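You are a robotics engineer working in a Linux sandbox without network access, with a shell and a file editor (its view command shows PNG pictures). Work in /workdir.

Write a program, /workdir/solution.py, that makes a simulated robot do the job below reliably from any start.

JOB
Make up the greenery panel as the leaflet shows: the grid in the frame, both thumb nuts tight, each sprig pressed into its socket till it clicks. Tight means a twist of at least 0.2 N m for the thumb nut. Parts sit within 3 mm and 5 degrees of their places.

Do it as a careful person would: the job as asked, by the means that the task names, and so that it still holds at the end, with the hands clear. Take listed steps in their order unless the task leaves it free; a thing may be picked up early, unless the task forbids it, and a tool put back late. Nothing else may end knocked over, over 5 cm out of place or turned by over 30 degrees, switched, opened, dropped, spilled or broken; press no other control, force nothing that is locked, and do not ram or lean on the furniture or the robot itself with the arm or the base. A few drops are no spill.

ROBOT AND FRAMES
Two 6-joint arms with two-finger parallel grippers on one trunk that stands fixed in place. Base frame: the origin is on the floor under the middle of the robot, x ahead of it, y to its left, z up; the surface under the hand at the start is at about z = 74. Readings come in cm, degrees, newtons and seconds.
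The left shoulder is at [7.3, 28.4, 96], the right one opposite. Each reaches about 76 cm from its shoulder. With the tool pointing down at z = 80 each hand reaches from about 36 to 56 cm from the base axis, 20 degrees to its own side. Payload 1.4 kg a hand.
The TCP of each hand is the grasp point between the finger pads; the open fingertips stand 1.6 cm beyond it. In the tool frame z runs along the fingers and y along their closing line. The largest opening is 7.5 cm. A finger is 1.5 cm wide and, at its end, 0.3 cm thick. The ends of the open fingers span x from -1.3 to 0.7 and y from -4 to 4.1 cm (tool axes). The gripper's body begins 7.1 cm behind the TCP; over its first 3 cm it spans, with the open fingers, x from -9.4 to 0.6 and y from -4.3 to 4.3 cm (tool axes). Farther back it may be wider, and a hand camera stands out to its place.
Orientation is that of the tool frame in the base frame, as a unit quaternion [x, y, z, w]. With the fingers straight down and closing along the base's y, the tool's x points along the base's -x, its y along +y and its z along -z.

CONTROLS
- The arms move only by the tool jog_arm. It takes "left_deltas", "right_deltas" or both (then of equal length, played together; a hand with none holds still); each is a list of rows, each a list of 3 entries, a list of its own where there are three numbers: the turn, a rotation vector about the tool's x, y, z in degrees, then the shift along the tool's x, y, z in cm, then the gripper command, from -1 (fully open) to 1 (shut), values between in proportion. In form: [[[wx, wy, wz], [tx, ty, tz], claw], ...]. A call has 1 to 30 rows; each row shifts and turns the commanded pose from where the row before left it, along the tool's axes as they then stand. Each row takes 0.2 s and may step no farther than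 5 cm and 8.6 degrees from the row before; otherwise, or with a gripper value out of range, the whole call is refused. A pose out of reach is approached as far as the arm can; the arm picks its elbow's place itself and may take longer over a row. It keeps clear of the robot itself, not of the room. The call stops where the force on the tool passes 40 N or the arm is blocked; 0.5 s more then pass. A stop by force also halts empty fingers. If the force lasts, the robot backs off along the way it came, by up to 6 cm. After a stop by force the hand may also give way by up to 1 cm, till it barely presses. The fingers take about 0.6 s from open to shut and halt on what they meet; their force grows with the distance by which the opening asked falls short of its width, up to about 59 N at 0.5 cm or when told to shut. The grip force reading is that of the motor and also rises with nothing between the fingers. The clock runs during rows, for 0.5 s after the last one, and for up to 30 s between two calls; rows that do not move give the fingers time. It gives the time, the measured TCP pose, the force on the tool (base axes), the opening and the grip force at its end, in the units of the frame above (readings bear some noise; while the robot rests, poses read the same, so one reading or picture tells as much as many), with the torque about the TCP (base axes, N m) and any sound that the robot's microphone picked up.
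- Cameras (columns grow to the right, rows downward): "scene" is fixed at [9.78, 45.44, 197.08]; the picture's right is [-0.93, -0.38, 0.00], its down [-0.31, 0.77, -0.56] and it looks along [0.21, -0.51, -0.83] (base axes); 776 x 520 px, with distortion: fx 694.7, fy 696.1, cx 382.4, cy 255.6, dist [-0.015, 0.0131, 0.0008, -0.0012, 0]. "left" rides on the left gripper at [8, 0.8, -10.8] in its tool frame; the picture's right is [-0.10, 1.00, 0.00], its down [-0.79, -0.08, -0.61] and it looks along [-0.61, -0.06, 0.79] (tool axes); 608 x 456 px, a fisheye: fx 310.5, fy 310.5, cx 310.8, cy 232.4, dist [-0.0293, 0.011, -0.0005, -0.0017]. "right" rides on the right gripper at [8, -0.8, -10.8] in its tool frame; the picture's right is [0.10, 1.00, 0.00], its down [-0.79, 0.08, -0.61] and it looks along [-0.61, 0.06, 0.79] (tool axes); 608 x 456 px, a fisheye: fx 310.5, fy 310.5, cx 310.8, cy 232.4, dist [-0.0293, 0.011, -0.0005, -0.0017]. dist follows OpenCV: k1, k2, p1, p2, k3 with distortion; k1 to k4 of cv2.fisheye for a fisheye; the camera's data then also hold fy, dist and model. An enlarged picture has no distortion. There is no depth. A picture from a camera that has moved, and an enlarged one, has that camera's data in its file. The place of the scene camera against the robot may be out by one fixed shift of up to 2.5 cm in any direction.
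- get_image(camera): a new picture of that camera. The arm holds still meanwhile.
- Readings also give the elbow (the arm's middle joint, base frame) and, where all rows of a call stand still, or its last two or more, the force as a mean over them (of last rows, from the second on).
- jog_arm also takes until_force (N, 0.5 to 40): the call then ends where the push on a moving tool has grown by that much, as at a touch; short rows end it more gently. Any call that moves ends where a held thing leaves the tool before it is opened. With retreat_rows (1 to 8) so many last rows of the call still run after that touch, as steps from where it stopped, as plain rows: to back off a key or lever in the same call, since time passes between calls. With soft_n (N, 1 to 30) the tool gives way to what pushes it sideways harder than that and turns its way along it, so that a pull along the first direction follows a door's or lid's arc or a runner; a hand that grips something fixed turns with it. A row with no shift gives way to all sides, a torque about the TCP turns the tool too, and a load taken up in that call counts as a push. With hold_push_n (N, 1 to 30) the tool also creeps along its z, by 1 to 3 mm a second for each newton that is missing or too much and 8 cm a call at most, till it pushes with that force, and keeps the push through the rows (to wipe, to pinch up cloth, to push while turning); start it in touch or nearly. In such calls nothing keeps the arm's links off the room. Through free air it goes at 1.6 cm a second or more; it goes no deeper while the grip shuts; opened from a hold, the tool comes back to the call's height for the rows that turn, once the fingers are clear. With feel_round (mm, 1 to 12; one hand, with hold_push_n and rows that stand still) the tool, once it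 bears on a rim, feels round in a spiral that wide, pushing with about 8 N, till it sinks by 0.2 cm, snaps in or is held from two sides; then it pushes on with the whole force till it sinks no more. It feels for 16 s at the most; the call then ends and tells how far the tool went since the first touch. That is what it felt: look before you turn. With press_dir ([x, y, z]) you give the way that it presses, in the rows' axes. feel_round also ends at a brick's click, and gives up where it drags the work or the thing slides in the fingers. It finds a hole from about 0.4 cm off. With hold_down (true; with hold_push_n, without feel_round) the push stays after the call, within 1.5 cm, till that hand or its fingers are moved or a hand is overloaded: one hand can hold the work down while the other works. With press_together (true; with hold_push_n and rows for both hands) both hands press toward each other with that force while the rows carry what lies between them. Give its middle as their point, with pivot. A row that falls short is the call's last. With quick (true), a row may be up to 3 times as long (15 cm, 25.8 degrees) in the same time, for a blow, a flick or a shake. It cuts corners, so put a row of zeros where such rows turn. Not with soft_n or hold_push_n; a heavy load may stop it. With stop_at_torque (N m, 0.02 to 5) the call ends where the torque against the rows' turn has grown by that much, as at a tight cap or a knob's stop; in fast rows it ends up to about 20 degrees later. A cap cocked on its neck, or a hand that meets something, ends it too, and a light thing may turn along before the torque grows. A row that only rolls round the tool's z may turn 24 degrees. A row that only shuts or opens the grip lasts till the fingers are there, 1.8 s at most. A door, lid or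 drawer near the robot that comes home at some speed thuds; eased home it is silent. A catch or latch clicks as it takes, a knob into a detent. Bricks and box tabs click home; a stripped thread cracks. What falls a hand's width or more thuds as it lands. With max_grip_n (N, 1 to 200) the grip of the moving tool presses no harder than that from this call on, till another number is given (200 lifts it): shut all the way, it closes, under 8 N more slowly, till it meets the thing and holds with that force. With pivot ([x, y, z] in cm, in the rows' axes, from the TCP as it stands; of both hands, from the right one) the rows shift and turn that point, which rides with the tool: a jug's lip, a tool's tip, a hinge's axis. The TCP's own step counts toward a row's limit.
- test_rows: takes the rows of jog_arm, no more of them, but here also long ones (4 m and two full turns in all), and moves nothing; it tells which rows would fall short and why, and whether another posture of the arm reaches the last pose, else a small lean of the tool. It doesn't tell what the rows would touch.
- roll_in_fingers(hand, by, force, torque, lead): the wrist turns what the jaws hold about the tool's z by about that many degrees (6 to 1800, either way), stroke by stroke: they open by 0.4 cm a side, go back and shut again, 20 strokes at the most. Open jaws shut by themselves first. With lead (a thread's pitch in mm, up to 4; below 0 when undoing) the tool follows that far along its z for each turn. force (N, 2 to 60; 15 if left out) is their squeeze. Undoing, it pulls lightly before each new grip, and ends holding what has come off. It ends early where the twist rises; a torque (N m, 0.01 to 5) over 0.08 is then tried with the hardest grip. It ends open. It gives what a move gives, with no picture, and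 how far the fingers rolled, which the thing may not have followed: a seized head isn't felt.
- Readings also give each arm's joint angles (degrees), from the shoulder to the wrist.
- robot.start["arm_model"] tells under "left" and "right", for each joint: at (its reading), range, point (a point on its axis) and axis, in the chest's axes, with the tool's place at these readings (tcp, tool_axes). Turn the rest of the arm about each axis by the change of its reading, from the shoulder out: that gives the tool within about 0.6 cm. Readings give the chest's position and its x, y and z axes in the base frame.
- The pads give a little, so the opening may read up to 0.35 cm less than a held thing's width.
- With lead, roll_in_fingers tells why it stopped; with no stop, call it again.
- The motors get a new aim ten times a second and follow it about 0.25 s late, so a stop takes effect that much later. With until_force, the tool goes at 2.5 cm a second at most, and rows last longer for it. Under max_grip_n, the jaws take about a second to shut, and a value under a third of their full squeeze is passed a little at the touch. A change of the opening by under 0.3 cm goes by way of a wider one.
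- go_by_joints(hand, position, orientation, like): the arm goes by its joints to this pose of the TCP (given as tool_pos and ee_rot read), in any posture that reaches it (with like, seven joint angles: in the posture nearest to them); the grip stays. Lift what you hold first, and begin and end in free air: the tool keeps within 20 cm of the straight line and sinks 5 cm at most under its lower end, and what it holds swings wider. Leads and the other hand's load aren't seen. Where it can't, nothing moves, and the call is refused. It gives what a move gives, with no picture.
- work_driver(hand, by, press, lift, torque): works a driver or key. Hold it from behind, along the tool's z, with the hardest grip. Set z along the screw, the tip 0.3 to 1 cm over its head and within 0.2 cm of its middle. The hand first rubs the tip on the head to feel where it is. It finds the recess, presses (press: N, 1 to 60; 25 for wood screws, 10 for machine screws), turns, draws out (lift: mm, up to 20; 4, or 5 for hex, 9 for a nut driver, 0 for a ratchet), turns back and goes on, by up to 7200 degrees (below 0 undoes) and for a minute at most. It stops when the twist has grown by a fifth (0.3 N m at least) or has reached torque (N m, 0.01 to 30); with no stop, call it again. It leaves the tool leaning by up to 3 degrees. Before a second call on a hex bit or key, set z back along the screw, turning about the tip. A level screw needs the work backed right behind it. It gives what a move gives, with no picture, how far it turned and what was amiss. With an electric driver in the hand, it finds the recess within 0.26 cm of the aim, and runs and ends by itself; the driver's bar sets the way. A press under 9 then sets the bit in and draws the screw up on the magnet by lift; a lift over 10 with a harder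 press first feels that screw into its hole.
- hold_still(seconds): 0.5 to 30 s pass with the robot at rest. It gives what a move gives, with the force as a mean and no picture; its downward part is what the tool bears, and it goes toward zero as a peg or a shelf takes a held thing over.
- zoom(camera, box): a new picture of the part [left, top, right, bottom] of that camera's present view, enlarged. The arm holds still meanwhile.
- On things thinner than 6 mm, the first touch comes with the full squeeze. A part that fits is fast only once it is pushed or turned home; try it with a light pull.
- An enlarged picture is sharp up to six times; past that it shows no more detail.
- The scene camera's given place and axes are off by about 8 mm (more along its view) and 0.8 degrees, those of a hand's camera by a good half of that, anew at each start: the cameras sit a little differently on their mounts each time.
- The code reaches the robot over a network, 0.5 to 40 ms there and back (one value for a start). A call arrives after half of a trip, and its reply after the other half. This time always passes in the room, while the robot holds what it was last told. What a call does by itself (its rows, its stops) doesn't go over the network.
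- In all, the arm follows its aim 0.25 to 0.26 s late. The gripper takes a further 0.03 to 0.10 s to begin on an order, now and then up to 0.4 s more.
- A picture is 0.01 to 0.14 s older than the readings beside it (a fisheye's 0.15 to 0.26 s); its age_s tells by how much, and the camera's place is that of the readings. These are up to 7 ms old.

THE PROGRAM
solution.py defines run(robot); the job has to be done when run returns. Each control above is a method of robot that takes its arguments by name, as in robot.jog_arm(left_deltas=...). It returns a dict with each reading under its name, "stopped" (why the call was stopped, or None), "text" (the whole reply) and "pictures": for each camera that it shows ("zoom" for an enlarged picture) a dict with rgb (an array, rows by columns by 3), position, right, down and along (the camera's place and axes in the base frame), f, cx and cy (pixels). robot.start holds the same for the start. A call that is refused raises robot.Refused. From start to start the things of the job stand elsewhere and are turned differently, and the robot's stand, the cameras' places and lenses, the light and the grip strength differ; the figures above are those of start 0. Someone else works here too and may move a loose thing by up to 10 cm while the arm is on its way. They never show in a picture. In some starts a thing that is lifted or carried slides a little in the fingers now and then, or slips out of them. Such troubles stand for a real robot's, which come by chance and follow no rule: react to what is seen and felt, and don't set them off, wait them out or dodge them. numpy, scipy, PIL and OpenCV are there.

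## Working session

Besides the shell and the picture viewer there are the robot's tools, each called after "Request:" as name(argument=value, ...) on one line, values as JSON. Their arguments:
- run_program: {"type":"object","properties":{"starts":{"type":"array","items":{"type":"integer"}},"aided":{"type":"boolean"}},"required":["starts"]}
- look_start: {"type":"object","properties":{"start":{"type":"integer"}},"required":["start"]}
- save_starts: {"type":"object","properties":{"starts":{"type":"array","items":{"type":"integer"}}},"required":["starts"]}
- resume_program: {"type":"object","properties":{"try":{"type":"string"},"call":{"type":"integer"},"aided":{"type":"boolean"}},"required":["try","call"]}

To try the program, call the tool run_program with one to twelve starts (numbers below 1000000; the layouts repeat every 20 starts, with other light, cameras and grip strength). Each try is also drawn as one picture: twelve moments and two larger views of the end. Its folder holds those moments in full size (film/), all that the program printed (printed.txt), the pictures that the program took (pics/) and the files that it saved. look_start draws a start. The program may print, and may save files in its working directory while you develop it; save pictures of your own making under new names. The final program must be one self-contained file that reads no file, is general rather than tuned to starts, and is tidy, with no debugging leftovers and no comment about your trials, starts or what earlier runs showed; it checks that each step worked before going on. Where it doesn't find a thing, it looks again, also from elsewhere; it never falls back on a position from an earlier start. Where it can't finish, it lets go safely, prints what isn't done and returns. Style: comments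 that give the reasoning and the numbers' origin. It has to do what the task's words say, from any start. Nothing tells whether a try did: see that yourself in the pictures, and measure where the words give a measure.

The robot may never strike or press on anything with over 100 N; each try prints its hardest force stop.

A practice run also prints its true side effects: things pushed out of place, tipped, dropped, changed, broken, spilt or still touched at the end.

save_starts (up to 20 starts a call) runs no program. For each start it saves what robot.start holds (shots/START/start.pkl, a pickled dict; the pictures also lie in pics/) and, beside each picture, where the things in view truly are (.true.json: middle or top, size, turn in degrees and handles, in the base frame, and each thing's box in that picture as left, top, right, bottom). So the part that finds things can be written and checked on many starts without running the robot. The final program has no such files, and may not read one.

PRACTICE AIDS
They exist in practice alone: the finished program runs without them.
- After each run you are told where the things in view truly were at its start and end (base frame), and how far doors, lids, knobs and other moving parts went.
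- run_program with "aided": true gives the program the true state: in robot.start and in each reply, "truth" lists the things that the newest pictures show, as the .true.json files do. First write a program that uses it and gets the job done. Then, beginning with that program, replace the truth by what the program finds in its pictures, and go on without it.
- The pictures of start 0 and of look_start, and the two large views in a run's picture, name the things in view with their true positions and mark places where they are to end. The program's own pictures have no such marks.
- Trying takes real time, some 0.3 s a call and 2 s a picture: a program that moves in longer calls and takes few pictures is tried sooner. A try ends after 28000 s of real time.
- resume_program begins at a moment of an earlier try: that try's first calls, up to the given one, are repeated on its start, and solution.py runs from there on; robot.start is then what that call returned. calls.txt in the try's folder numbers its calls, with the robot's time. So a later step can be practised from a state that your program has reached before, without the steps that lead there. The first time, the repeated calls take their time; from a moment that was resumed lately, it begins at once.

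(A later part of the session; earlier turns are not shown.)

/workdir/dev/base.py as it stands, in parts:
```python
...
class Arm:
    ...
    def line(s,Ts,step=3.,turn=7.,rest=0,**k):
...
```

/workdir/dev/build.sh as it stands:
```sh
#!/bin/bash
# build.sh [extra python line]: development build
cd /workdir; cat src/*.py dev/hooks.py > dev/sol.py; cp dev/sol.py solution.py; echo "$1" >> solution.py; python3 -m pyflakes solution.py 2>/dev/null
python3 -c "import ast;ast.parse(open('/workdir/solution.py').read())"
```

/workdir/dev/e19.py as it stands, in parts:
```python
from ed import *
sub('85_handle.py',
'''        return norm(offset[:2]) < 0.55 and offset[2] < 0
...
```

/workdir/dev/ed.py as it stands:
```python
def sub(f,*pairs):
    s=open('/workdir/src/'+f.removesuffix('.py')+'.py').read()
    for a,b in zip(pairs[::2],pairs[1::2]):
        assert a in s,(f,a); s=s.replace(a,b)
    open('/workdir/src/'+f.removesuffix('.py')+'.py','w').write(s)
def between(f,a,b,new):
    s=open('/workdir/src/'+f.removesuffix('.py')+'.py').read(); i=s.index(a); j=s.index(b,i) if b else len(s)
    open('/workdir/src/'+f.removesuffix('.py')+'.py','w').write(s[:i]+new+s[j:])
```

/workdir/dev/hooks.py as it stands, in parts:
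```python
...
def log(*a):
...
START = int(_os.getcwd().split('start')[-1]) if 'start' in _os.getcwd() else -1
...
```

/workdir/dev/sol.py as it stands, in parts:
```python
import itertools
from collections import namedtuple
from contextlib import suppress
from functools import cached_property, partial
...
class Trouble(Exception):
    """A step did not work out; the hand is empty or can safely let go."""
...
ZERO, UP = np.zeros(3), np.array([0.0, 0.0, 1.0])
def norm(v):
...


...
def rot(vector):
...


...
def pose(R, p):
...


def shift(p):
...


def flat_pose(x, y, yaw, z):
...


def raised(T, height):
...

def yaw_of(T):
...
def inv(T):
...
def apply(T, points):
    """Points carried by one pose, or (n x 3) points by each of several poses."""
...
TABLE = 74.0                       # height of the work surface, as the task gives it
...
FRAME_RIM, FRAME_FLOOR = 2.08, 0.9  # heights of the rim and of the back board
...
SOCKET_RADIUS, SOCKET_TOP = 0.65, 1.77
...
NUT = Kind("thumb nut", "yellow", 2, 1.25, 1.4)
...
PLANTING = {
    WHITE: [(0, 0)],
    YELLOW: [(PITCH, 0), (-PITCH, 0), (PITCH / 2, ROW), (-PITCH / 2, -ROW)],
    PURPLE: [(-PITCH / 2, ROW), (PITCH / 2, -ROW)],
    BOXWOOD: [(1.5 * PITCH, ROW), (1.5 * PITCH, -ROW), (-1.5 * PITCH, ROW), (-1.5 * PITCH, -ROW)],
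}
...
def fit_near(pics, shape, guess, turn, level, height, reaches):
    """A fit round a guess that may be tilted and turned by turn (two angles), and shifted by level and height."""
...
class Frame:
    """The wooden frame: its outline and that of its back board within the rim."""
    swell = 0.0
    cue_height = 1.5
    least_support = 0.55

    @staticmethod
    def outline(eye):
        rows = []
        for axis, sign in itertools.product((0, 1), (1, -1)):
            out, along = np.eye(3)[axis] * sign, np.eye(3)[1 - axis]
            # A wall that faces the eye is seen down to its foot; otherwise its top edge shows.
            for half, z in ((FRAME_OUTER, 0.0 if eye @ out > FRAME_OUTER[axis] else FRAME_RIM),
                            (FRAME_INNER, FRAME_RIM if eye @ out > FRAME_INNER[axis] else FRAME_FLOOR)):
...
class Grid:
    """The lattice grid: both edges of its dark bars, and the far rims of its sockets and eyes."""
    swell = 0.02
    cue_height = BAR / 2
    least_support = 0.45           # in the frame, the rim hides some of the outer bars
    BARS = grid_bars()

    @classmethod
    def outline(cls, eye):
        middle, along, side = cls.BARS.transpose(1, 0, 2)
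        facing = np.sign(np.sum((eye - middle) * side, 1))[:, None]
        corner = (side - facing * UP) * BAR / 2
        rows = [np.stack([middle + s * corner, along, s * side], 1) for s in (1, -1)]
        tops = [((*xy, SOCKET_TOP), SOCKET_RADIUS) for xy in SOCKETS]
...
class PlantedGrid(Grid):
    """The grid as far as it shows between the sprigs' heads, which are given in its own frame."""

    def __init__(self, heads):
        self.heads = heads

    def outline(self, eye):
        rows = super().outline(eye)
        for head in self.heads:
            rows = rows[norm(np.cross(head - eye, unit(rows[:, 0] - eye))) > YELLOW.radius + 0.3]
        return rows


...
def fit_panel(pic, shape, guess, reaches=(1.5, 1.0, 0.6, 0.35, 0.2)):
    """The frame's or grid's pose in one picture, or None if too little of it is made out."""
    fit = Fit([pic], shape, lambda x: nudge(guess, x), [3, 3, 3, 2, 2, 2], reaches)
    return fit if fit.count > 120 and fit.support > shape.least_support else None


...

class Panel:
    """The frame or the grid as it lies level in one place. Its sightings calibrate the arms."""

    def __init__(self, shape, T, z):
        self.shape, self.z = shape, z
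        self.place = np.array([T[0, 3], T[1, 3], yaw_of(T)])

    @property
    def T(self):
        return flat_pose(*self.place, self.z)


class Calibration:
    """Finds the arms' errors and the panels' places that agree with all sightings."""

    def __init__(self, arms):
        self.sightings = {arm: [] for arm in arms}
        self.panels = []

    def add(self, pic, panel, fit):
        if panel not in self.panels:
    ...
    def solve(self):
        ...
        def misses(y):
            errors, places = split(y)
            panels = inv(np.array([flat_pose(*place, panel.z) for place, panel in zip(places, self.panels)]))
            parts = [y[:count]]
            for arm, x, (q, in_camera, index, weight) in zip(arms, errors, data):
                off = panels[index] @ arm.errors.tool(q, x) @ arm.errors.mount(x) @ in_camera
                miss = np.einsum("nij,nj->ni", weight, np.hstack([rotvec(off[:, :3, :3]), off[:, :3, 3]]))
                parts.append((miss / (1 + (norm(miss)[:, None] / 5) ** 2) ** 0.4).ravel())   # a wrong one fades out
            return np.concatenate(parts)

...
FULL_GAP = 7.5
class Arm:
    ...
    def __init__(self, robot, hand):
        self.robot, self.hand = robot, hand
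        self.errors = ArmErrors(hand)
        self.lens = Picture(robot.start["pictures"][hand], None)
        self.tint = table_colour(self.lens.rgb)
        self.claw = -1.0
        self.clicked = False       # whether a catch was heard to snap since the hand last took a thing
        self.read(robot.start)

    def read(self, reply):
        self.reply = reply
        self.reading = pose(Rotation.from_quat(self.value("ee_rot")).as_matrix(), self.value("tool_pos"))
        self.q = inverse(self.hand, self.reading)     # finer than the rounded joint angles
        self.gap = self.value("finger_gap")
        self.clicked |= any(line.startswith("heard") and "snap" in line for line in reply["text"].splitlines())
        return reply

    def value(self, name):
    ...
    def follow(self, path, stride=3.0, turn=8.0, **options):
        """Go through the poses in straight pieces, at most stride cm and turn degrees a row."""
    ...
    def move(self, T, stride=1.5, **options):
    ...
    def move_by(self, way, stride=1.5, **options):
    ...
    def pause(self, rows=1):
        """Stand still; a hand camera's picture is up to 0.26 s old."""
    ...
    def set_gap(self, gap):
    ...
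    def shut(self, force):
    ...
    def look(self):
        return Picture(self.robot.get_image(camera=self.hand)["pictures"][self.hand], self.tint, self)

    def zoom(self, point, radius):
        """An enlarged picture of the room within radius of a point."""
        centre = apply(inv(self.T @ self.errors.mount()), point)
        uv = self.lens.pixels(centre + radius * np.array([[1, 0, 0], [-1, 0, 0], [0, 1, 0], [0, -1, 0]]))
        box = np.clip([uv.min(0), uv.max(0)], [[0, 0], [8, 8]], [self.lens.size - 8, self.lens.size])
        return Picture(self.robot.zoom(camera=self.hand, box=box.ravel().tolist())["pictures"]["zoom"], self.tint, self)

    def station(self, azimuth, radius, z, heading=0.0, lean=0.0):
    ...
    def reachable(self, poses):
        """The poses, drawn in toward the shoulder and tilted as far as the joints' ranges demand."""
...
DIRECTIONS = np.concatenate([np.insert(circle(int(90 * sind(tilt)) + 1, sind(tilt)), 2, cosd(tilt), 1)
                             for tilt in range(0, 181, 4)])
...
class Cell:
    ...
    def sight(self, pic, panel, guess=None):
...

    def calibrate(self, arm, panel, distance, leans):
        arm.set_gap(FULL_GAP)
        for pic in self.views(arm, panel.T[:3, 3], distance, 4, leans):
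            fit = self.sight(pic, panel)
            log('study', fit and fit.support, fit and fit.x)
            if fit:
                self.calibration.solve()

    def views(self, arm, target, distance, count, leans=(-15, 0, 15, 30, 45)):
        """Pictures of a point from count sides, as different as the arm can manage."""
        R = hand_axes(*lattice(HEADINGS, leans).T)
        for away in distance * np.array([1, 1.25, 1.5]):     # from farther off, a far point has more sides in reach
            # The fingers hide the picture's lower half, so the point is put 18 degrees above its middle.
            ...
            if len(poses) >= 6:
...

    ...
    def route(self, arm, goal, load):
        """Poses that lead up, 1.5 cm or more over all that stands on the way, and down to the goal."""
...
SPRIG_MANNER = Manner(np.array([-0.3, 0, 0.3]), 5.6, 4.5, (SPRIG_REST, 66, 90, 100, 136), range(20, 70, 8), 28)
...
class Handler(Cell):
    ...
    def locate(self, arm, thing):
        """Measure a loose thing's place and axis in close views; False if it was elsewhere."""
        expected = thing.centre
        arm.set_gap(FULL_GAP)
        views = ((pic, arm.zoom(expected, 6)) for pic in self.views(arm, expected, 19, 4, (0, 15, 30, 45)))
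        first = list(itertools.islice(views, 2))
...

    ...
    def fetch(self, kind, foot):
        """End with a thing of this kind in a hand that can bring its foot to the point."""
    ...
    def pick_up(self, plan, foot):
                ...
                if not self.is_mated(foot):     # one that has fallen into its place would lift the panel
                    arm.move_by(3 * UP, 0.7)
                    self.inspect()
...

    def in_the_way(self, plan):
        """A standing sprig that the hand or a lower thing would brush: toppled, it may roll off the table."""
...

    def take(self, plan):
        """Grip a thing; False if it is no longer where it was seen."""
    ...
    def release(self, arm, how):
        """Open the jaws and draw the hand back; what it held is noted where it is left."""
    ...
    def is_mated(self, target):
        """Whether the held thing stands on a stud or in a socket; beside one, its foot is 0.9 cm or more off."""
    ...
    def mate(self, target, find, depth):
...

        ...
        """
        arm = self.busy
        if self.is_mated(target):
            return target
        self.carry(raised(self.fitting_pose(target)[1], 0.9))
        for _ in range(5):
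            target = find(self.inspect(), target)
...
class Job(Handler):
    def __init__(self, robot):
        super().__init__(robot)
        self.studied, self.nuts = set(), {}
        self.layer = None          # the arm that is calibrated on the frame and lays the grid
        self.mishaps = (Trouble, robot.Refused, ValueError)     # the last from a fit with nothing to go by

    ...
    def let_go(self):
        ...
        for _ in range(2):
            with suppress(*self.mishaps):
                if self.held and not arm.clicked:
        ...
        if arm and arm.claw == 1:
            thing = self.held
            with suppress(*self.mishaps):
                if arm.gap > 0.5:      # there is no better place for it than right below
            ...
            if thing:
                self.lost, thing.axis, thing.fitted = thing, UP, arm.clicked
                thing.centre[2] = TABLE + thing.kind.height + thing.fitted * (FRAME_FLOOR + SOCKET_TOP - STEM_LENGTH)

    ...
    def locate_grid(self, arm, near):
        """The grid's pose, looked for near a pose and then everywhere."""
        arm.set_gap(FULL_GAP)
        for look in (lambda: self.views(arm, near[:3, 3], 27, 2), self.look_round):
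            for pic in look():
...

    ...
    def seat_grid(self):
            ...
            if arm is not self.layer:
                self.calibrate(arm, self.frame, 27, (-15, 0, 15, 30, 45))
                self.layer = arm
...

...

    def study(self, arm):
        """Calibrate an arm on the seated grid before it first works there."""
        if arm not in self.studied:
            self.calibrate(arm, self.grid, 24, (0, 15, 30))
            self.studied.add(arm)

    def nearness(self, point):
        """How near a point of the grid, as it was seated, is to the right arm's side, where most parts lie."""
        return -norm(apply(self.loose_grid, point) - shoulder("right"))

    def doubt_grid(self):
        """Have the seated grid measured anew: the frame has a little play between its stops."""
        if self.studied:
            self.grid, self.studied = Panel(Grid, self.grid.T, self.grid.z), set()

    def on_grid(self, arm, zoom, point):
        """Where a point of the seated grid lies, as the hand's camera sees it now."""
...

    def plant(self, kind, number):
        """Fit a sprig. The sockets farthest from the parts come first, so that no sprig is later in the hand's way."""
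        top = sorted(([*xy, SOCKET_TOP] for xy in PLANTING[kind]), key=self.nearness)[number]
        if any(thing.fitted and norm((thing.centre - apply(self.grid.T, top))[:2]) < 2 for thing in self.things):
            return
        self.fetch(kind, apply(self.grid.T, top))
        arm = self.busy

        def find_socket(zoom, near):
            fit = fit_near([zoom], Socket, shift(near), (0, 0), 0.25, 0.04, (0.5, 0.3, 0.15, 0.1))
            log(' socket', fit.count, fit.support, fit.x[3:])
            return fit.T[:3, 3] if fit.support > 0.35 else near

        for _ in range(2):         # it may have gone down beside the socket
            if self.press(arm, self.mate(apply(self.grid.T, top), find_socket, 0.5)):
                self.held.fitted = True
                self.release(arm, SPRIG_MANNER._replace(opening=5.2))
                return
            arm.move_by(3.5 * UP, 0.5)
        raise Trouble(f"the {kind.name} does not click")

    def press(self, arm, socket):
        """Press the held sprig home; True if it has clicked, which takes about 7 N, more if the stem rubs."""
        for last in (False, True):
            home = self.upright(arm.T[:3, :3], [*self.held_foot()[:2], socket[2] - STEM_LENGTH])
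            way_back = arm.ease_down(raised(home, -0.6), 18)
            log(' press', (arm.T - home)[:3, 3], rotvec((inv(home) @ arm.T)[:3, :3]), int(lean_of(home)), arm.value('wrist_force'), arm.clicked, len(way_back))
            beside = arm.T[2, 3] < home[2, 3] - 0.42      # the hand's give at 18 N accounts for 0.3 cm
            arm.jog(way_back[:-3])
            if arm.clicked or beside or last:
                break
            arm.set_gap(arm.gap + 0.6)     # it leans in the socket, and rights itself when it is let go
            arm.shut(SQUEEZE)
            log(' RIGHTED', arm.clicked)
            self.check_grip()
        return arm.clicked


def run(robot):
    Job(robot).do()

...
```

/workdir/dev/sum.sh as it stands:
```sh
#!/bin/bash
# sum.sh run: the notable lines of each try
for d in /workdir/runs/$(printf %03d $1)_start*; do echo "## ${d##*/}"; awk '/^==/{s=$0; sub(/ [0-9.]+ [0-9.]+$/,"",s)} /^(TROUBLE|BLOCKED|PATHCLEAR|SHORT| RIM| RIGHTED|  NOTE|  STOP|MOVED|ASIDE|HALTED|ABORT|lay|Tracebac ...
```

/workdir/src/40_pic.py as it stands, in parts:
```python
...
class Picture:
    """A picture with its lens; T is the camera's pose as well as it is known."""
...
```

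```bash
cd /workdir/dev && cat > e22.py <<'E'
from ed import *
sub('10_core','import itertools\n','import itertools\nimport re\n')
sub('50_fit','''    least_support = 0.55
''','''    least_count, least_support = 120, 0.55
''','''    least_support = 0.45           # in the frame, the rim hides some of the outer bars
''','''    least_count, least_support = 120, 0.45     # in the frame, the rim hides some of the outer bars
''','''in its own frame."""

    def __init__(self, heads):
        self.heads = heads
''','''in its own frame."""

    def __init__(self, heads):
        self.heads, self.least_count = heads, Grid.least_count - 6 * len(heads)
''','fit.count > 120 and','fit.count > shape.least_count and')
between('60_arm','class Panel:','class Calibration:','''class Panel:
    """The frame or the grid as it lies in one place, level at the height z. Its sightings calibrate the arms."""

    def __init__(self, shape, T, z):
        self.shape, self.rest = shape, shift(z * UP)
        self.place = np.array([T[0, 3], T[1, 3], yaw_of(T)])

    def at(self, place):
        return flat_pose(*place, 0) @ self.rest

    @property
    def T(self):
        return self.at(self.place)


''')
sub('60_arm','[flat_pose(*place, panel.z) for place','[panel.at(place) for place',
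'''        self.clicked = False       # whether a catch was heard to snap since the hand last took a thing
''','''        self.clicked = False       # whether a socket's catch has taken since the hand last took a thing
        self.pops = []             # where the hand was when a catch let go
''','''        self.clicked |= any(line.startswith("heard") and "snap" in line for line in reply["text"].splitlines())
        return reply
''','''        return self.listen(reply)

    def listen(self, reply):
        for sound in re.findall("snap|pop", "".join(re.findall("heard.*", reply["text"]))):
            self.clicked, here = sound == "snap", self.T[:3, 3]
            self.pops = [place for place in self.pops if norm(place - here) > 2] + [here] * (sound == "pop")
        return reply
''','''        return Picture(self.robot.get_image(camera=self.hand)["pictures"][self.hand], self.tint, self)
''','''        reply = self.listen(self.robot.get_image(camera=self.hand))
        return Picture(reply["pictures"][self.hand], self.tint, self)
''','''        return Picture(self.robot.zoom(camera=self.hand, box=box.ravel().tolist())["pictures"]["zoom"], self.tint, self)
''','''        reply = self.listen(self.robot.zoom(camera=self.hand, box=box.ravel().tolist()))
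        return Picture(reply["pictures"]["zoom"], self.tint, self)
''')
between('80_cell','    def calibrate(self','    def views(self','''    def calibrate(self, pics, panel):
        for pic in pics:
            fit = self.sight(pic, panel)
            log('study', fit and fit.support, fit and fit.x)
            if fit:
                self.calibration.solve()

''')
sub('80_cell','''as different as the arm can manage."""
''','''as different as the arm can manage."""
        arm.set_gap(FULL_GAP)
''')
sub('85_handle','''        expected = thing.centre
        arm.set_gap(FULL_GAP)
''','''        expected = thing.centre
''','arm.move_by(3 * UP, 0.7)','arm.move_by(3 * self.way_out(thing), 0.7)',
'''    def in_the_way(self, plan):''','''    def way_out(self, thing):
        """The direction in which to lift a thing: straight up, unless it lies under the heads of fitted sprigs."""
        ways = DIRECTIONS[DIRECTIONS[:, 2] > 0.45]
        paths, cost = thing.centre + np.linspace(0.5, 3, 6)[:, None, None] * ways, -0.5 * ways[:, 2]
        for other in self.things:
            cost += other.fitted * np.maximum(other.kind.radius + thing.kind.radius - norm(paths - other.centre), 0).mean(0)
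        return ways[cost.argmin()]

    def in_the_way(self, plan):''')
sub('90_job','''        self.studied, self.nuts = set(), {}
''','''        self.studied, self.nuts, self.due = set(), {}, {}
''','''everywhere."""
        arm.set_gap(FULL_GAP)
''','''everywhere."""
''','self.calibrate(arm, self.frame, 27, (-15, 0, 15, 30, 45))','self.calibrate(self.views(arm, self.frame.T[:3, 3], 27, 4), self.frame)',
'''        arm = self.busy
        for _ in range(2):
            with suppress(*self.mishaps):
                if self.held and not arm.clicked:
''','''        arm, thing = self.busy, self.held
        if thing:
            thing.fitted |= arm.clicked
        for _ in range(2):
            with suppress(*self.mishaps):
                if self.held and not thing.fitted:
''','''            thing = self.held
            with suppress''','''            with suppress''',
'self.lost, thing.axis, thing.fitted = thing, UP, arm.clicked','self.lost, thing.axis = thing, UP',
'Panel(Grid, self.grid.T, self.grid.z)','Panel(Grid, self.grid.T, TABLE + FRAME_FLOOR)')
between('90_job','    def study(self','    def nearness(','''    def study(self, arm):
        """Calibrate an arm on the seated grid before it first works there."""
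        if arm in self.studied:
            return
        grid, sprigs = self.grid, [thing for thing in self.things if thing.fitted and thing.kind != NUT]
        grid.shape = PlantedGrid([apply(inv(grid.T), sprig.centre) for sprig in sprigs])
        pics = list(self.views(arm, grid.T[:3, 3], 24, 4, (0, 15, 30)))
        if sprigs and not self.studied:     # a pull on a sprig can leave the frame perched on one of its stops
            fit = fit_near(pics, grid.shape, grid.T, (3, 3), 2, 2, (1.5, 1.0, 0.6, 0.35, 0.2))
            log('perch', fit.support, fit.x)
            if fit.support > Grid.least_support and fit.x[5] > 0.35:
                grid.rest = grid.rest @ inv(grid.T) @ fit.T
        self.calibrate(pics, grid)
        self.studied.add(arm)

''')
between('90_job','    def plant(self','        arm = self.busy\n\n        def find_socket','''    def plant(self, kind, number):
        """Fit a sprig, and see that those before it are still fast.

        The sockets farthest from the parts come first, so that no sprig is later in the hand's way.
        """
        self.due[sorted(((*xy, SOCKET_TOP) for xy in PLANTING[kind]), key=self.nearness)[number]] = kind
        for _ in range(3):
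            for arm in self.arms:
                for place in arm.pops:
                    self.secure(place)
                    arm.pops = [other for other in arm.pops if other is not place]
            for top in self.due:
                if not self.sprig_in(top):
                    self.fill(top, self.due[top])
            if not any(arm.pops for arm in self.arms):
                return
        raise Trouble("a sprig keeps coming loose")

    def sprig_in(self, top):
        socket = apply(self.grid.T, top)
        return next((thing for thing in self.things if thing.fitted and norm((thing.centre - socket)[:2]) < 2), None)

    def secure(self, place):
        """Press the sprigs near a place where a catch let go, till one clicks or is found to have left its socket."""
        for top in sorted(filter(self.sprig_in, self.due), key=lambda top: norm(apply(self.grid.T, top) - place))[:4]:
            sprig, socket = self.sprig_in(top), apply(self.grid.T, top)
            plan = self.plan(sprig, socket)
            log('SECURE', sprig.kind.name, sprig.centre, plan.cost)
            sprig.fitted = self.take(plan) and self.is_mated(socket)
            was_loose = not sprig.fitted or self.press(plan.arm, socket)
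            log('SECURED', sprig.fitted, was_loose)
            if self.held:
                self.release(plan.arm, SPRIG_MANNER)
            if was_loose:
                self.lost = sprig
                break
        self.doubt_grid()

    def fill(self, top, kind):
        self.fetch(kind, apply(self.grid.T, top))
''')
E
python3 e22.py; cat >> hooks.py <<'E'
P1, P2 = 'purple sprig 1', 'purple sprig 2'
B1, B2, B3, B4 = (f'boxwood sprig {i}' for i in (1, 2, 3, 4))
def panel_drops(names):
    """the sprigs of these steps are let fall over a random point of the planted panel"""
    todo, now, rng = set(names), [None], np.random.default_rng(START)
    attempt, travel = Job.attempt, Cell.travel
    def my_attempt(job, name, *a): now[0] = name; return attempt(job, name, *a)
    def my_travel(job, arm, goal, load=None):
        if load is None or now[0] not in todo or norm(goal[:2, 3] - job.grid.T[:2, 3]) > 13: return travel(job, arm, goal, load)
        todo.remove(now[0]); p = apply(job.grid.T, [*rng.uniform([-9, -5], [9, 5]), 11.5])
        arm.follow(job.route(arm, arm.reachable(pose(goal[:3, :3], p)[None])[0], load), 4.0)
        log('DROP', apply(inv(job.grid.T), arm.T[:3, 3])); arm.set_gap(min(arm.gap + 2.5, 7.5)); arm.pause(3); arm.shut(40)
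        raise Trouble('dropped on purpose')
    Job.attempt, Cell.travel = my_attempt, my_travel
def pulls(table):
    """after these steps' click the sprig is levered / pulled till it pops"""
    todo, now = dict(table), [None]
    attempt, press = Job.attempt, Job.press
    def my_attempt(job, name, *a): now[0] = name; return attempt(job, name, *a)
    def my_press(job, arm, socket):
        ok = press(job, arm, socket)
        if ok and now[0] in todo:
            how = todo.pop(now[0]); T = arm.T
            for i in range(1, 9):
                arm.move(pose(rot(T[:3, 0] * [1, 1, 0] * 3 * i), socket + 0.05 * i * UP) @ shift(-socket) @ T)
                if arm.pops: break
            log('PULLED', i, arm.value('wrist_force'), arm.value('moment'), len(arm.pops))
            arm.move(raised(T, 0.4))
            if how and arm.pops: arm.move(raised(T, 1.8)); arm.move_by([how, how, 0])
        return ok
    Job.attempt, Job.press = my_attempt, my_press
E
sed -i 's/|Traceback)/|Traceback|SECURED|PULLED)/' sum.sh
./build.sh "STEP_CALLS=600
if START==91 or START==84: pass
elif START in (95,96): pulls({W1:0,Y2:1.2,Y4:0,P2:1.2,B2:0,B4:1.2})
else: panel_drops([P1,P2,B1,B2,B3,B4])"
```

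```text
(no output)
```

Request:
run_program(starts=[84,95,96,93,94,97,98,99])

```text
start 84: the program ran to its end; ended at 1337 s after 913 calls; force stops 0; side effects: none; picture: runs/041_start84/film.png
truly, at the start (base frame, cm): lattice grid middle [47.8, 20.0, 74.9], turned -2.0 degrees; thumb nut middle [27.7, 4.4, 75.0], turned -120.0 degrees; thumb nut middle [28.7, -15.1, 75.0], turned 155.0 degrees; boxwood sprig middle [32.1, -36.3, 77.1], turned -90.0 degrees; purple flower sprig middle [42.9, -29.7, 77.1], turned -90.0 degrees; yellow grass sprig middle [24.3, -38.0, 76.7], turned -32.0 degrees; boxwood sprig middle [48.3, -36.3, 77.1], turned -90.0 degrees; yellow grass sprig middle [31.9, -26.4, 76.7], turned 3.0 degrees; white flower sprig middle [23.5, -23.0, 76.7], turned -16.0 degrees; yellow grass sprig middle [57.0, -36.0, 76.7], turned 29.0 degrees; boxwood sprig middle [34.8, -45.3, 76.7], turned 178.0 degrees; yellow grass sprig middle [37.5, -36.3, 77.1], turned -90.0 degrees; purple flower sprig middle [46.5, -43.8, 76.7], turned -71.0 degrees; boxwood sprig middle [48.3, -29.7, 77.1], turned -90.0 degrees; sprig holder middle [40.2, -33.0, 74.8], turned -90.0 degrees; wall frame middle [44.2, -8.0, 75.3], turned -90.0 degrees
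truly, at the end (base frame, cm): lattice grid middle [44.1, -8.0, 75.8], turned 89.0 degrees; thumb nut middle [44.3, 3.2, 76.7], turned -41.0 degrees; thumb nut middle [44.1, -19.2, 76.7], turned -90.0 degrees; boxwood sprig middle [38.1, -18.2, 78.3], turned 90.0 degrees; purple flower sprig middle [38.2, -11.4, 78.3], turned -50.0 degrees; yellow grass sprig middle [44.0, -14.8, 78.3], turned -32.0 degrees; boxwood sprig middle [49.9, -18.3, 78.3], turned -31.0 degrees; yellow grass sprig middle [50.0, -11.5, 78.3], turned -46.0 degrees; white flower sprig middle [44.1, -8.0, 78.3], turned -56.0 degrees; yellow grass sprig middle [44.2, -1.2, 78.3], turned 105.0 degrees; boxwood sprig middle [50.1, 2.1, 78.3], turned -13.0 degrees; yellow grass sprig middle [38.3, -4.6, 78.3], turned -120.0 degrees; purple flower sprig middle [50.1, -4.7, 78.3], turned -65.0 degrees; boxwood sprig middle [38.3, 2.2, 78.3], turned 50.0 degrees; purple tier middle [30.7, -55.0, 76.5], turned -90.0 degrees; brown box right lid wing middle [27.5, 54.9, 74.1], turned to 0.0 degrees (shut 90.0, open 0.0)
truly, parts that move: brown box lid flap turns from 90 (shut) to 0 (open) degrees: 0 at the start, 0 to 0 on the way, 0 at the end; brown box right lid wing turns from 90 (shut) to 0 (open) degrees: 0 at the start, 0 to 0 on the way, 0 at the end
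The panel is made up.

start 95: the program ran to its end; ended at 2161 s after 1633 calls; force stops 1, the hardest at 106 N; side effects: none; picture: runs/041_start95/film.png
truly, at the start (base frame, cm): lattice grid middle [42.5, 7.4, 74.9], turned -88.0 degrees; thumb nut middle [24.4, -31.5, 75.0], turned 4.0 degrees; thumb nut middle [39.4, -9.3, 75.0], turned -143.0 degrees; boxwood sprig middle [33.8, -62.0, 76.7], turned 179.0 degrees; purple flower sprig middle [37.9, -49.7, 77.1], turned -90.0 degrees; yellow grass sprig middle [23.9, -21.1, 76.7], turned -119.0 degrees; boxwood sprig middle [62.1, -49.6, 76.7], turned 94.0 degrees; yellow grass sprig middle [39.9, -64.7, 76.7], turned -2.0 degrees; white flower sprig middle [21.2, -62.9, 76.7], turned -13.0 degrees; yellow grass sprig middle [59.5, -57.8, 76.7], turned -12.0 degrees; boxwood sprig middle [21.7, -56.3, 77.1], turned -90.0 degrees; yellow grass sprig middle [17.5, -48.3, 76.7], turned -150.0 degrees; purple flower sprig middle [27.1, -49.7, 77.1], turned -90.0 degrees; boxwood sprig middle [21.0, -37.6, 76.7], turned 108.0 degrees; wall frame middle [39.2, -28.0, 75.3], turned -90.0 degrees; sprig holder middle [35.2, -53.0, 74.8], turned -90.0 degrees
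truly, at the end (base frame, cm): lattice grid middle [38.5, -28.1, 76.3], turned 91.0 degrees; thumb nut middle [38.3, -16.8, 77.2], turned 119.0 degrees; thumb nut middle [38.6, -39.2, 77.2], turned -163.0 degrees; boxwood sprig middle [44.4, -17.8, 78.5], turned -34.0 degrees; purple flower sprig middle [32.8, -31.6, 79.1], turned -93.0 degrees; yellow grass sprig middle [44.6, -31.4, 78.5], turned -158.0 degrees; boxwood sprig middle [44.7, -38.2, 78.5], turned 52.0 degrees; yellow grass sprig middle [32.7, -24.8, 79.1], turned 130.0 degrees; white flower sprig middle [38.6, -28.1, 78.8], turned 33.0 degrees; yellow grass sprig middle [38.5, -21.3, 78.8], turned 98.0 degrees; boxwood sprig middle [32.6, -18.0, 79.1], turned -2.0 degrees; yellow grass sprig middle [38.7, -34.9, 78.8], turned -108.0 degrees; purple flower sprig middle [44.5, -24.6, 78.5], turned 131.0 degrees; boxwood sprig middle [32.9, -38.4, 79.1], turned 66.0 degrees; brown box right back ear middle [21.5, 46.0, 74.1], turned to 0.0 degrees (shut 90.0, open 0.0); brown box right lid wing middle [22.5, 34.9, 74.1], turned to 0.0 degrees (shut 90.0, open 0.0)
truly, parts that move: brown box lid flap turns from 90 (shut) to 0 (open) degrees: 0 at the start, 0 to 0 on the way, 0 at the end; brown box lid turns from 90 (shut) to 0 (open) degrees: 0 at the start, 0 to 0 on the way, 0 at the end; brown box left lid wing turns from 90 (shut) to 0 (open) degrees: 0 at the start, 0 to 0 on the way, 0 at the end; brown box right back ear turns from 90 (shut) to 0 (open) degrees: 0 at the start, 0 to 0 on the way, 0 at the end; brown box right lid wing turns from 90 (shut) to 0 (open) degrees: 0 at the start, 0 to 0 on the way, 0 at the end; brown box back wall turns from 90 (shut) to 0 (open) degrees: -0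 at the start, -0 to -0 on the way, -0 at the end
purple sprig 2: the right hand did not get to its place
purple sprig 2: the purple sprig does not click
boxwood sprig 3: the boxwood sprig does not click
The panel is made up.

start 96: the program ran to its end; ended at 1475 s after 1040 calls; force stops 0; side effects: none; picture: runs/041_start96/film.png
truly, at the start (base frame, cm): lattice grid middle [52.7, 32.7, 74.9], turned 76.0 degrees; thumb nut middle [31.6, 13.1, 75.0], turned 62.0 degrees; thumb nut middle [31.4, -14.4, 75.0], turned 23.0 degrees; boxwood sprig middle [37.4, -30.5, 77.1], turned -91.0 degrees; purple flower sprig middle [42.9, -24.0, 77.1], turned 111.0 degrees; yellow grass sprig middle [52.6, -38.8, 76.7], turned 43.0 degrees; boxwood sprig middle [53.5, -30.9, 77.1], turned -91.0 degrees; yellow grass sprig middle [67.7, -34.2, 76.7], turned 42.0 degrees; white flower sprig middle [35.8, -19.2, 76.8], turned -100.0 degrees; yellow grass sprig middle [59.1, -24.4, 77.1], turned -91.0 degrees; boxwood sprig middle [44.1, -36.6, 76.7], turned 101.0 degrees; yellow grass sprig middle [35.7, -38.2, 76.7], turned 60.0 degrees; purple flower sprig middle [63.4, -7.0, 76.7], turned -79.0 degrees; boxwood sprig middle [53.7, -24.3, 77.1], turned -91.0 degrees; yellow tier middle [35.7, -65.0, 76.5], turned -90.0 degrees; purple tier middle [35.7, -50.0, 76.5], turned -90.0 degrees
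truly, at the end (base frame, cm): lattice grid middle [49.2, -3.0, 75.8], turned 90.0 degrees; thumb nut middle [49.3, 8.3, 76.7], turned 146.0 degrees; thumb nut middle [49.2, -14.1, 76.7], turned 86.0 degrees; boxwood sprig middle [55.1, 7.2, 78.3], turned -91.0 degrees; purple flower sprig middle [55.1, 0.4, 78.3], turned 111.0 degrees; yellow grass sprig middle [49.2, 3.8, 78.3], turned -177.0 degrees; boxwood sprig middle [43.3, -13.2, 78.3], turned -3.0 degrees; yellow grass sprig middle [43.3, 0.4, 78.3], turned 42.0 degrees; white flower sprig middle [49.2, -3.0, 78.3], turned 58.0 degrees; yellow grass sprig middle [49.2, -9.8, 78.3], turned 112.0 degrees; boxwood sprig middle [43.3, 7.2, 78.3], turned -101.0 degrees; yellow grass sprig middle [55.1, -6.4, 78.3], turned 174.0 degrees; purple flower sprig middle [43.3, -6.4, 78.3], turned -48.0 degrees; boxwood sprig middle [55.1, -13.2, 78.3], turned -72.0 degrees; purple tier middle [35.7, -50.0, 76.5], turned -90.0 degrees; brown box right lid wing middle [32.5, 59.9, 74.1], turned to 0.0 degrees (shut 90.0, open 0.0)
truly, parts that move: brown box right lid wing turns from 90 (shut) to 0 (open) degrees: 0 at the start, 0 to 0 on the way, 0 at the end; brown box lid flap turns from 90 (shut) to 0 (open) degrees: 0 at the start, 0 to 0 on the way, 0 at the end; brown box left lid wing turns from 90 (shut) to 0 (open) degrees: 0 at the start, 0 to 0 on the way, 0 at the end
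The panel is made up.

start 93: the program ran to its end; ended at 1664 s after 1234 calls; force stops 0; side effects: none; picture: runs/041_start93/film.png
truly, at the start (base frame, cm): lattice grid middle [47.9, 8.0, 74.9], turned -5.0 degrees; thumb nut middle [29.4, -30.6, 75.0], turned -27.0 degrees; thumb nut middle [30.3, -7.3, 75.0], turned -119.0 degrees; boxwood sprig middle [32.1, -51.3, 77.1], turned -90.0 degrees; purple flower sprig middle [36.7, -58.4, 76.7], turned -52.0 degrees; yellow grass sprig middle [55.1, -53.6, 76.7], turned -22.0 degrees; boxwood sprig middle [56.1, -44.4, 76.7], turned 102.0 degrees; yellow grass sprig middle [27.5, -58.9, 76.7], turned 57.0 degrees; white flower sprig middle [39.4, -42.1, 76.7], turned -101.0 degrees; yellow grass sprig middle [55.1, -60.7, 76.7], turned 21.0 degrees; boxwood sprig middle [26.4, -22.6, 76.7], turned -55.0 degrees; yellow grass sprig middle [37.5, -51.3, 77.1], turned -90.0 degrees; purple flower sprig middle [30.1, -42.3, 76.7], turned -5.0 degrees; boxwood sprig middle [58.4, -32.7, 76.7], turned 111.0 degrees; sprig holder middle [40.2, -48.0, 74.8], turned -90.0 degrees; wall frame middle [44.2, -23.0, 75.3], turned -90.0 degrees
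truly, at the end (base frame, cm): lattice grid middle [44.3, -22.9, 75.8], turned -90.0 degrees; thumb nut middle [44.2, -34.1, 76.7], turned 28.0 degrees; thumb nut middle [44.2, -11.7, 76.7], turned -62.0 degrees; boxwood sprig middle [32.1, -51.3, 77.1], turned -90.0 degrees; purple flower sprig middle [46.5, -25.7, 80.1], turned 80.0 degrees; yellow grass sprig middle [44.3, -16.1, 78.3], turned 98.0 degrees; boxwood sprig middle [56.1, -44.4, 76.7], turned 102.0 degrees; yellow grass sprig middle [50.2, -26.3, 78.3], turned -156.0 degrees; white flower sprig middle [44.3, -22.9, 78.3], turned -161.0 degrees; yellow grass sprig middle [44.3, -29.7, 78.3], turned 111.0 degrees; boxwood sprig middle [26.4, -22.6, 76.7], turned -55.0 degrees; yellow grass sprig middle [38.4, -19.4, 78.3], turned -100.0 degrees; purple flower sprig middle [50.2, -19.5, 78.3], turned -71.0 degrees; boxwood sprig middle [58.4, -32.7, 76.7], turned 111.0 degrees; brown box right lid wing middle [27.5, 39.9, 74.1], turned to 0.0 degrees (shut 90.0, open 0.0); brown box right back ear middle [26.5, 51.0, 74.1], turned to 0.0 degrees (shut 90.0, open 0.0)
truly, parts that move: brown box lid flap turns from 90 (shut) to 0 (open) degrees: 0 at the start, 0 to 0 on the way, 0 at the end; brown box right lid wing turns from 90 (shut) to 0 (open) degrees: 0 at the start, 0 to 0 on the way, 0 at the end; brown box lid turns from 90 (shut) to 0 (open) degrees: 0 at the start, 0 to 0 on the way, 0 at the end; brown box back wall turns from 90 (shut) to 0 (open) degrees: -0 at the start, -0 to -0 on the way, -0 at the end; brown box right back ear turns from 90 (shut) to 0 (open) degrees: 0 at the start, 0 to 0 on the way, 0 at the end
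purple sprig 1: dropped on purpose
purple sprig 2: dropped on purpose
purple sprig 2: a purple sprig is nowhere to be seen
purple sprig 2: a purple sprig is nowhere to be seen
purple sprig 2: a purple sprig is nowhere to be seen
purple sprig 2: a purple sprig is nowhere to be seen
purple sprig 2: a purple sprig is nowhere to be seen
Not done: purple sprig 2, boxwood sprig 1, boxwood sprig 2, boxwood sprig 3, boxwood sprig 4

start 94: the program ran to its end; ended at 2922 s after 2267 calls; force stops 0; side effects: sprig box2 on the floor; picture: runs/041_start94/film.png
truly, at the start (base frame, cm): lattice grid middle [46.1, 26.2, 74.9], turned -106.0 degrees; thumb nut middle [30.0, 1.8, 75.0], turned 99.0 degrees; thumb nut middle [34.8, 7.7, 75.0], turned 103.0 degrees; boxwood sprig middle [53.3, -45.2, 76.7], turned -82.0 degrees; purple flower sprig middle [51.7, -26.5, 75.7], turned 117.0 degrees; yellow grass sprig middle [28.2, -22.7, 76.7], turned -20.0 degrees; boxwood sprig middle [61.4, -42.3, 76.7], turned -100.0 degrees; yellow grass sprig middle [44.5, -38.6, 76.7], turned -98.0 degrees; white flower sprig middle [30.8, -44.8, 76.7], turned 70.0 degrees; yellow grass sprig middle [73.9, -34.3, 76.7], turned -168.0 degrees; boxwood sprig middle [31.7, -36.3, 77.1], turned -90.0 degrees; yellow grass sprig middle [44.5, -44.9, 76.7], turned -97.0 degrees; purple flower sprig middle [38.8, -27.1, 76.7], turned -46.0 degrees; boxwood sprig middle [59.9, -27.2, 76.7], turned -50.0 degrees; purple tier middle [35.7, -55.0, 76.5], turned -90.0 degrees; wall frame middle [49.2, -8.0, 75.3], turned -90.0 degrees
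truly, at the end (base frame, cm): lattice grid middle [49.7, -7.9, 76.3], turned -90.0 degrees; thumb nut middle [49.7, 3.3, 77.2], turned 173.0 degrees; thumb nut middle [49.6, -19.1, 77.2], turned -171.0 degrees; boxwood sprig middle [52.3, -10.8, 81.5], turned 125.0 degrees; purple flower sprig middle [55.5, -4.5, 79.1], turned -15.0 degrees; yellow grass sprig middle [55.5, -11.3, 79.1], turned 69.0 degrees; yellow grass sprig middle [49.6, -14.7, 78.8], turned -138.0 degrees; white flower sprig middle [49.6, -7.9, 78.8], turned -105.0 degrees; yellow grass sprig middle [43.7, -4.5, 78.5], turned -110.0 degrees; boxwood sprig middle [55.5, -18.1, 79.1], turned -129.0 degrees; yellow grass sprig middle [49.6, -1.1, 78.8], turned 53.0 degrees; purple flower sprig middle [43.7, -11.3, 78.5], turned 76.0 degrees; boxwood sprig middle [55.5, 2.3, 79.1], turned -39.0 degrees; wall frame middle [49.7, -7.9, 75.9], turned -90.0 degrees; brown box right lid wing middle [32.5, 54.9, 74.1], turned to 0.0 degrees (shut 90.0, open 0.0); sprig holder middle [45.2, -33.0, 74.8], turned -90.0 degrees
truly, parts that move: brown box lid flap turns from 90 (shut) to 0 (open) degrees: 0 at the start, 0 to 0 on the way, 0 at the end; brown box right lid wing turns from 90 (shut) to 0 (open) degrees: 0 at the start, 0 to 0 on the way, 0 at the end; brown box lid turns from 90 (shut) to 0 (open) degrees: 0 at the start, 0 to 0 on the way, 0 at the end; brown box right back ear turns from 90 (shut) to 0 (open) degrees: 0 at the start, 0 to 0 on the way, 0 at the end
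yellow sprig 4: the yellow sprig does not click
purple sprig 1: dropped on purpose
purple sprig 2: dropped on purpose
purple sprig 2: the purple sprig does not click
boxwood sprig 1: dropped on purpose
boxwood sprig 1: a boxwood sprig is nowhere to be seen
boxwood sprig 2: dropped on purpose
boxwood sprig 2: a boxwood sprig is nowhere to be seen
boxwood sprig 3: a boxwood sprig is nowhere to be seen
boxwood sprig 3: a boxwood sprig is nowhere to be seen
boxwood sprig 3: a boxwood sprig is nowhere to be seen
boxwood sprig 3: a boxwood sprig is nowhere to be seen
aborted

start 97: the program ran to its end; ended at 2798 s after 2056 calls; force stops 0; side effects: none; picture: runs/041_start97/film.png
truly, at the start (base frame, cm): lattice grid middle [41.3, 21.7, 74.9], turned -13.0 degrees; thumb nut middle [57.7, -1.3, 75.0], turned -24.0 degrees; thumb nut middle [28.7, -5.5, 75.0], turned 90.0 degrees; boxwood sprig middle [65.4, -40.0, 76.7], turned 65.0 degrees; purple flower sprig middle [56.2, -33.4, 76.7], turned 0.0 degrees; yellow grass sprig middle [24.6, -31.0, 76.7], turned 27.0 degrees; boxwood sprig middle [48.3, -41.3, 77.1], turned -90.0 degrees; yellow grass sprig middle [28.1, -21.1, 76.7], turned -173.0 degrees; white flower sprig middle [40.2, -31.4, 76.7], turned 0.0 degrees; yellow grass sprig middle [52.1, -49.0, 76.7], turned -147.0 degrees; boxwood sprig middle [24.8, -47.5, 76.7], turned 125.0 degrees; yellow grass sprig middle [34.1, -47.4, 76.7], turned -160.0 degrees; purple flower sprig middle [58.3, -40.3, 76.7], turned 10.0 degrees; boxwood sprig middle [48.3, -34.7, 77.1], turned -90.0 degrees; sprig holder middle [40.2, -38.0, 74.8], turned -90.0 degrees; wall frame middle [44.2, -13.0, 75.3], turned -90.0 degrees
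truly, at the end (base frame, cm): lattice grid middle [44.2, -12.9, 75.8], turned -90.0 degrees; thumb nut middle [44.1, -24.2, 76.7], turned -88.0 degrees; thumb nut middle [44.3, -1.8, 76.7], turned 151.0 degrees; boxwood sprig middle [50.2, -2.8, 78.3], turned 155.0 degrees; purple flower sprig middle [38.3, -16.3, 78.3], turned 102.0 degrees; yellow grass sprig middle [38.3, -9.5, 78.3], turned 94.0 degrees; boxwood sprig middle [50.1, -23.2, 78.3], turned -36.0 degrees; yellow grass sprig middle [50.1, -16.4, 78.3], turned -93.0 degrees; white flower sprig middle [44.2, -12.9, 78.3], turned 80.0 degrees; yellow grass sprig middle [44.2, -19.7, 78.3], turned 13.0 degrees; boxwood sprig middle [41.8, -17.0, 80.3], turned -39.0 degrees; yellow grass sprig middle [44.3, -6.1, 78.3], turned 7.0 degrees; purple flower sprig middle [50.1, -9.6, 78.3], turned 141.0 degrees; boxwood sprig middle [38.4, -2.7, 78.3], turned 127.0 degrees; brown box right lid wing middle [27.5, 49.9, 74.1], turned to 0.0 degrees (shut 90.0, open 0.0); brown box lid flap middle [37.2, 40.0, 74.1], turned to 0.0 degrees (shut 90.0, open 0.0)
truly, parts that move: brown box lid flap turns from 90 (shut) to 0 (open) degrees: 0 at the start, 0 to 0 on the way, 0 at the end; brown box right lid wing turns from 90 (shut) to 0 (open) degrees: 0 at the start, 0 to 0 on the way, 0 at the end; brown box lid turns from 90 (shut) to 0 (open) degrees: 0 at the start, 0 to 0 on the way, 0 at the end
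purple sprig 1: dropped on purpose
purple sprig 2: dropped on purpose
boxwood sprig 1: dropped on purpose
boxwood sprig 1: a boxwood sprig is nowhere to be seen
boxwood sprig 2: dropped on purpose
boxwood sprig 3: dropped on purpose
boxwood sprig 3: a boxwood sprig is nowhere to be seen
boxwood sprig 3: a boxwood sprig is nowhere to be seen
boxwood sprig 3: a boxwood sprig is nowhere to be seen
boxwood sprig 4: a boxwood sprig is nowhere to be seen
boxwood sprig 4: a boxwood sprig is nowhere to be seen
boxwood sprig 4: a boxwood sprig is nowhere to be seen
boxwood sprig 4: a boxwood sprig is nowhere to be seen
boxwood sprig 4: a boxwood sprig is nowhere to be seen
boxwood sprig 4: a boxwood sprig is nowhere to be seen
Not done: boxwood sprig 4

start 98: the program ran to its end; ended at 2420 s after 1844 calls; force stops 1, the hardest at 44 N; side effects: none; picture: runs/041_start98/film.png
truly, at the start (base frame, cm): lattice grid middle [40.8, 11.7, 74.9], turned 137.0 degrees; thumb nut middle [28.7, -9.3, 75.0], turned -157.0 degrees; thumb nut middle [24.1, -27.4, 75.0], turned -108.0 degrees; boxwood sprig middle [60.6, -58.1, 76.7], turned -112.0 degrees; purple flower sprig middle [33.9, -59.1, 76.7], turned 112.0 degrees; yellow grass sprig middle [26.7, -38.6, 76.7], turned 97.0 degrees; boxwood sprig middle [36.7, -41.7, 76.7], turned 92.0 degrees; yellow grass sprig middle [47.1, -59.2, 76.7], turned 86.0 degrees; white flower sprig middle [23.2, -58.1, 76.7], turned -92.0 degrees; yellow grass sprig middle [29.3, -20.2, 76.7], turned -161.0 degrees; boxwood sprig middle [26.7, -51.3, 77.1], turned -90.0 degrees; yellow grass sprig middle [56.2, -46.9, 76.7], turned -160.0 degrees; purple flower sprig middle [30.4, -31.4, 76.7], turned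 90.0 degrees; boxwood sprig middle [48.3, -44.7, 77.1], turned -90.0 degrees; sprig holder middle [40.2, -48.0, 74.8], turned -90.0 degrees; wall frame middle [44.2, -23.0, 75.3], turned -90.0 degrees
truly, at the end (base frame, cm): lattice grid middle [44.3, -23.0, 75.8], turned 90.0 degrees; thumb nut middle [44.2, -34.2, 76.7], turned -151.0 degrees; thumb nut middle [44.3, -11.8, 76.7], turned -19.0 degrees; boxwood sprig middle [47.3, -26.3, 81.2], turned 101.0 degrees; purple flower sprig middle [38.3, -26.4, 78.3], turned -73.0 degrees; yellow grass sprig middle [50.1, -26.4, 78.3], turned -143.0 degrees; boxwood sprig middle [50.2, -12.8, 78.3], turned 15.0 degrees; yellow grass sprig middle [44.2, -29.8, 78.3], turned -114.0 degrees; white flower sprig middle [44.3, -23.0, 78.3], turned -20.0 degrees; yellow grass sprig middle [44.3, -16.2, 78.3], turned -51.0 degrees; boxwood sprig middle [50.1, -33.2, 78.3], turned -170.0 degrees; yellow grass sprig middle [38.4, -19.6, 78.3], turned -120.0 degrees; purple flower sprig middle [50.2, -19.6, 78.3], turned -77.0 degrees; boxwood sprig middle [38.4, -12.8, 78.3], turned -4.0 degrees; brown box right lid wing middle [27.5, 39.9, 74.1], turned to 0.0 degrees (shut 90.0, open 0.0); brown box right back ear middle [26.5, 51.0, 74.1], turned to 0.0 degrees (shut 90.0, open 0.0)
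truly, parts that move: brown box lid flap turns from 90 (shut) to 0 (open) degrees: 0 at the start, 0 to 0 on the way, 0 at the end; brown box right lid wing turns from 90 (shut) to 0 (open) degrees: 0 at the start, 0 to 0 on the way, 0 at the end; brown box lid turns from 90 (shut) to 0 (open) degrees: 0 at the start, 0 to 0 on the way, 0 at the end; brown box back wall turns from 90 (shut) to 0 (open) degrees: -0 at the start, -0 to -0 on the way, -0 at the end; brown box right back ear turns from 90 (shut) to 0 (open) degrees: 0 at the start, 0 to 0 on the way, 0 at the end; brown box left lid wing turns from 90 (shut) to 0 (open) degrees: 0 at the start, 0 to 0 on the way, 0 at the end
purple sprig 1: dropped on purpose
purple sprig 2: dropped on purpose
purple sprig 2: a purple sprig slipped out of the fingers
boxwood sprig 1: dropped on purpose
boxwood sprig 2: dropped on purpose
boxwood sprig 3: dropped on purpose
boxwood sprig 4: dropped on purpose
boxwood sprig 4: a boxwood sprig is nowhere to be seen
boxwood sprig 4: a boxwood sprig is nowhere to be seen
boxwood sprig 4: a boxwood sprig is nowhere to be seen
boxwood sprig 4: a boxwood sprig is nowhere to be seen
boxwood sprig 4: a boxwood sprig is nowhere to be seen
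Not done: boxwood sprig 4

start 99: the program ran to its end; ended at 2585 s after 1944 calls; force stops 0; side effects: none; picture: runs/041_start99/film.png
truly, at the start (base frame, cm): lattice grid middle [22.1, 48.7, 74.9], turned 40.0 degrees; thumb nut middle [23.7, 3.9, 75.0], turned 178.0 degrees; thumb nut middle [55.9, -18.3, 75.0], turned -75.0 degrees; boxwood sprig middle [51.9, -13.6, 77.1], turned -45.0 degrees; purple flower sprig middle [54.9, -1.3, 77.1], turned -45.0 degrees; yellow grass sprig middle [35.6, -11.2, 76.7], turned 52.0 degrees; boxwood sprig middle [66.6, -8.5, 76.7], turned 122.0 degrees; yellow grass sprig middle [59.5, -5.9, 77.1], turned -45.0 degrees; white flower sprig middle [74.2, 13.3, 76.7], turned 89.0 degrees; yellow grass sprig middle [40.3, -2.0, 76.7], turned 33.0 degrees; boxwood sprig middle [41.6, -16.1, 76.7], turned -74.0 degrees; yellow grass sprig middle [61.4, -14.2, 76.7], turned 33.0 degrees; purple flower sprig middle [32.2, -0.3, 76.7], turned 176.0 degrees; boxwood sprig middle [73.3, -2.0, 76.7], turned 32.0 degrees; wall frame middle [40.4, 15.0, 75.3], turned -45.0 degrees; leaflet middle [58.3, 38.5, 87.3], turned -38.0 degrees
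truly, at the end (base frame, cm): lattice grid middle [40.5, 14.9, 75.8], turned -45.0 degrees; thumb nut middle [32.5, 22.9, 76.7], turned -152.0 degrees; thumb nut middle [48.4, 7.1, 76.7], turned -20.0 degrees; boxwood sprig middle [51.9, 11.9, 78.3], turned 62.0 degrees; purple flower sprig middle [38.7, 8.3, 78.3], turned -107.0 degrees; yellow grass sprig middle [47.0, 16.7, 78.3], turned 152.0 degrees; boxwood sprig middle [37.4, 26.3, 78.3], turned 143.0 degrees; yellow grass sprig middle [33.9, 13.1, 78.3], turned 74.0 degrees; white flower sprig middle [40.5, 14.9, 78.4], turned 123.0 degrees; yellow grass sprig middle [45.3, 10.1, 78.3], turned 100.0 degrees; boxwood sprig middle [36.0, 16.2, 80.3], turned 91.0 degrees; yellow grass sprig middle [35.7, 19.7, 78.3], turned 113.0 degrees; purple flower sprig middle [42.2, 21.5, 78.3], turned 34.0 degrees; boxwood sprig middle [29.1, 17.9, 78.3], turned 56.0 degrees; brown box lid flap middle [-2.0, 47.5, 74.1], turned to 0.0 degrees (shut 90.0, open 0.0); leaflet middle [58.3, 38.5, 87.3], turned -38.0 degrees
truly, parts that move: brown box left lid wing turns from 90 (shut) to 0 (open) degrees: 0 at the start, 0 to 0 on the way, 0 at the end; brown box lid flap turns from 90 (shut) to 0 (open) degrees: 0 at the start, 0 to 0 on the way, 0 at the end
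purple sprig 1: dropped on purpose
purple sprig 2: dropped on purpose
boxwood sprig 1: dropped on purpose
boxwood sprig 1: a boxwood sprig is nowhere to be seen
boxwood sprig 2: dropped on purpose
boxwood sprig 3: dropped on purpose
boxwood sprig 4: a boxwood sprig is nowhere to be seen
boxwood sprig 4: a boxwood sprig is nowhere to be seen
boxwood sprig 4: a boxwood sprig is nowhere to be seen
boxwood sprig 4: a boxwood sprig is nowhere to be seen
boxwood sprig 4: a boxwood sprig is nowhere to be seen
boxwood sprig 4: a boxwood sprig is nowhere to be seen
Not done: boxwood sprig 4
```

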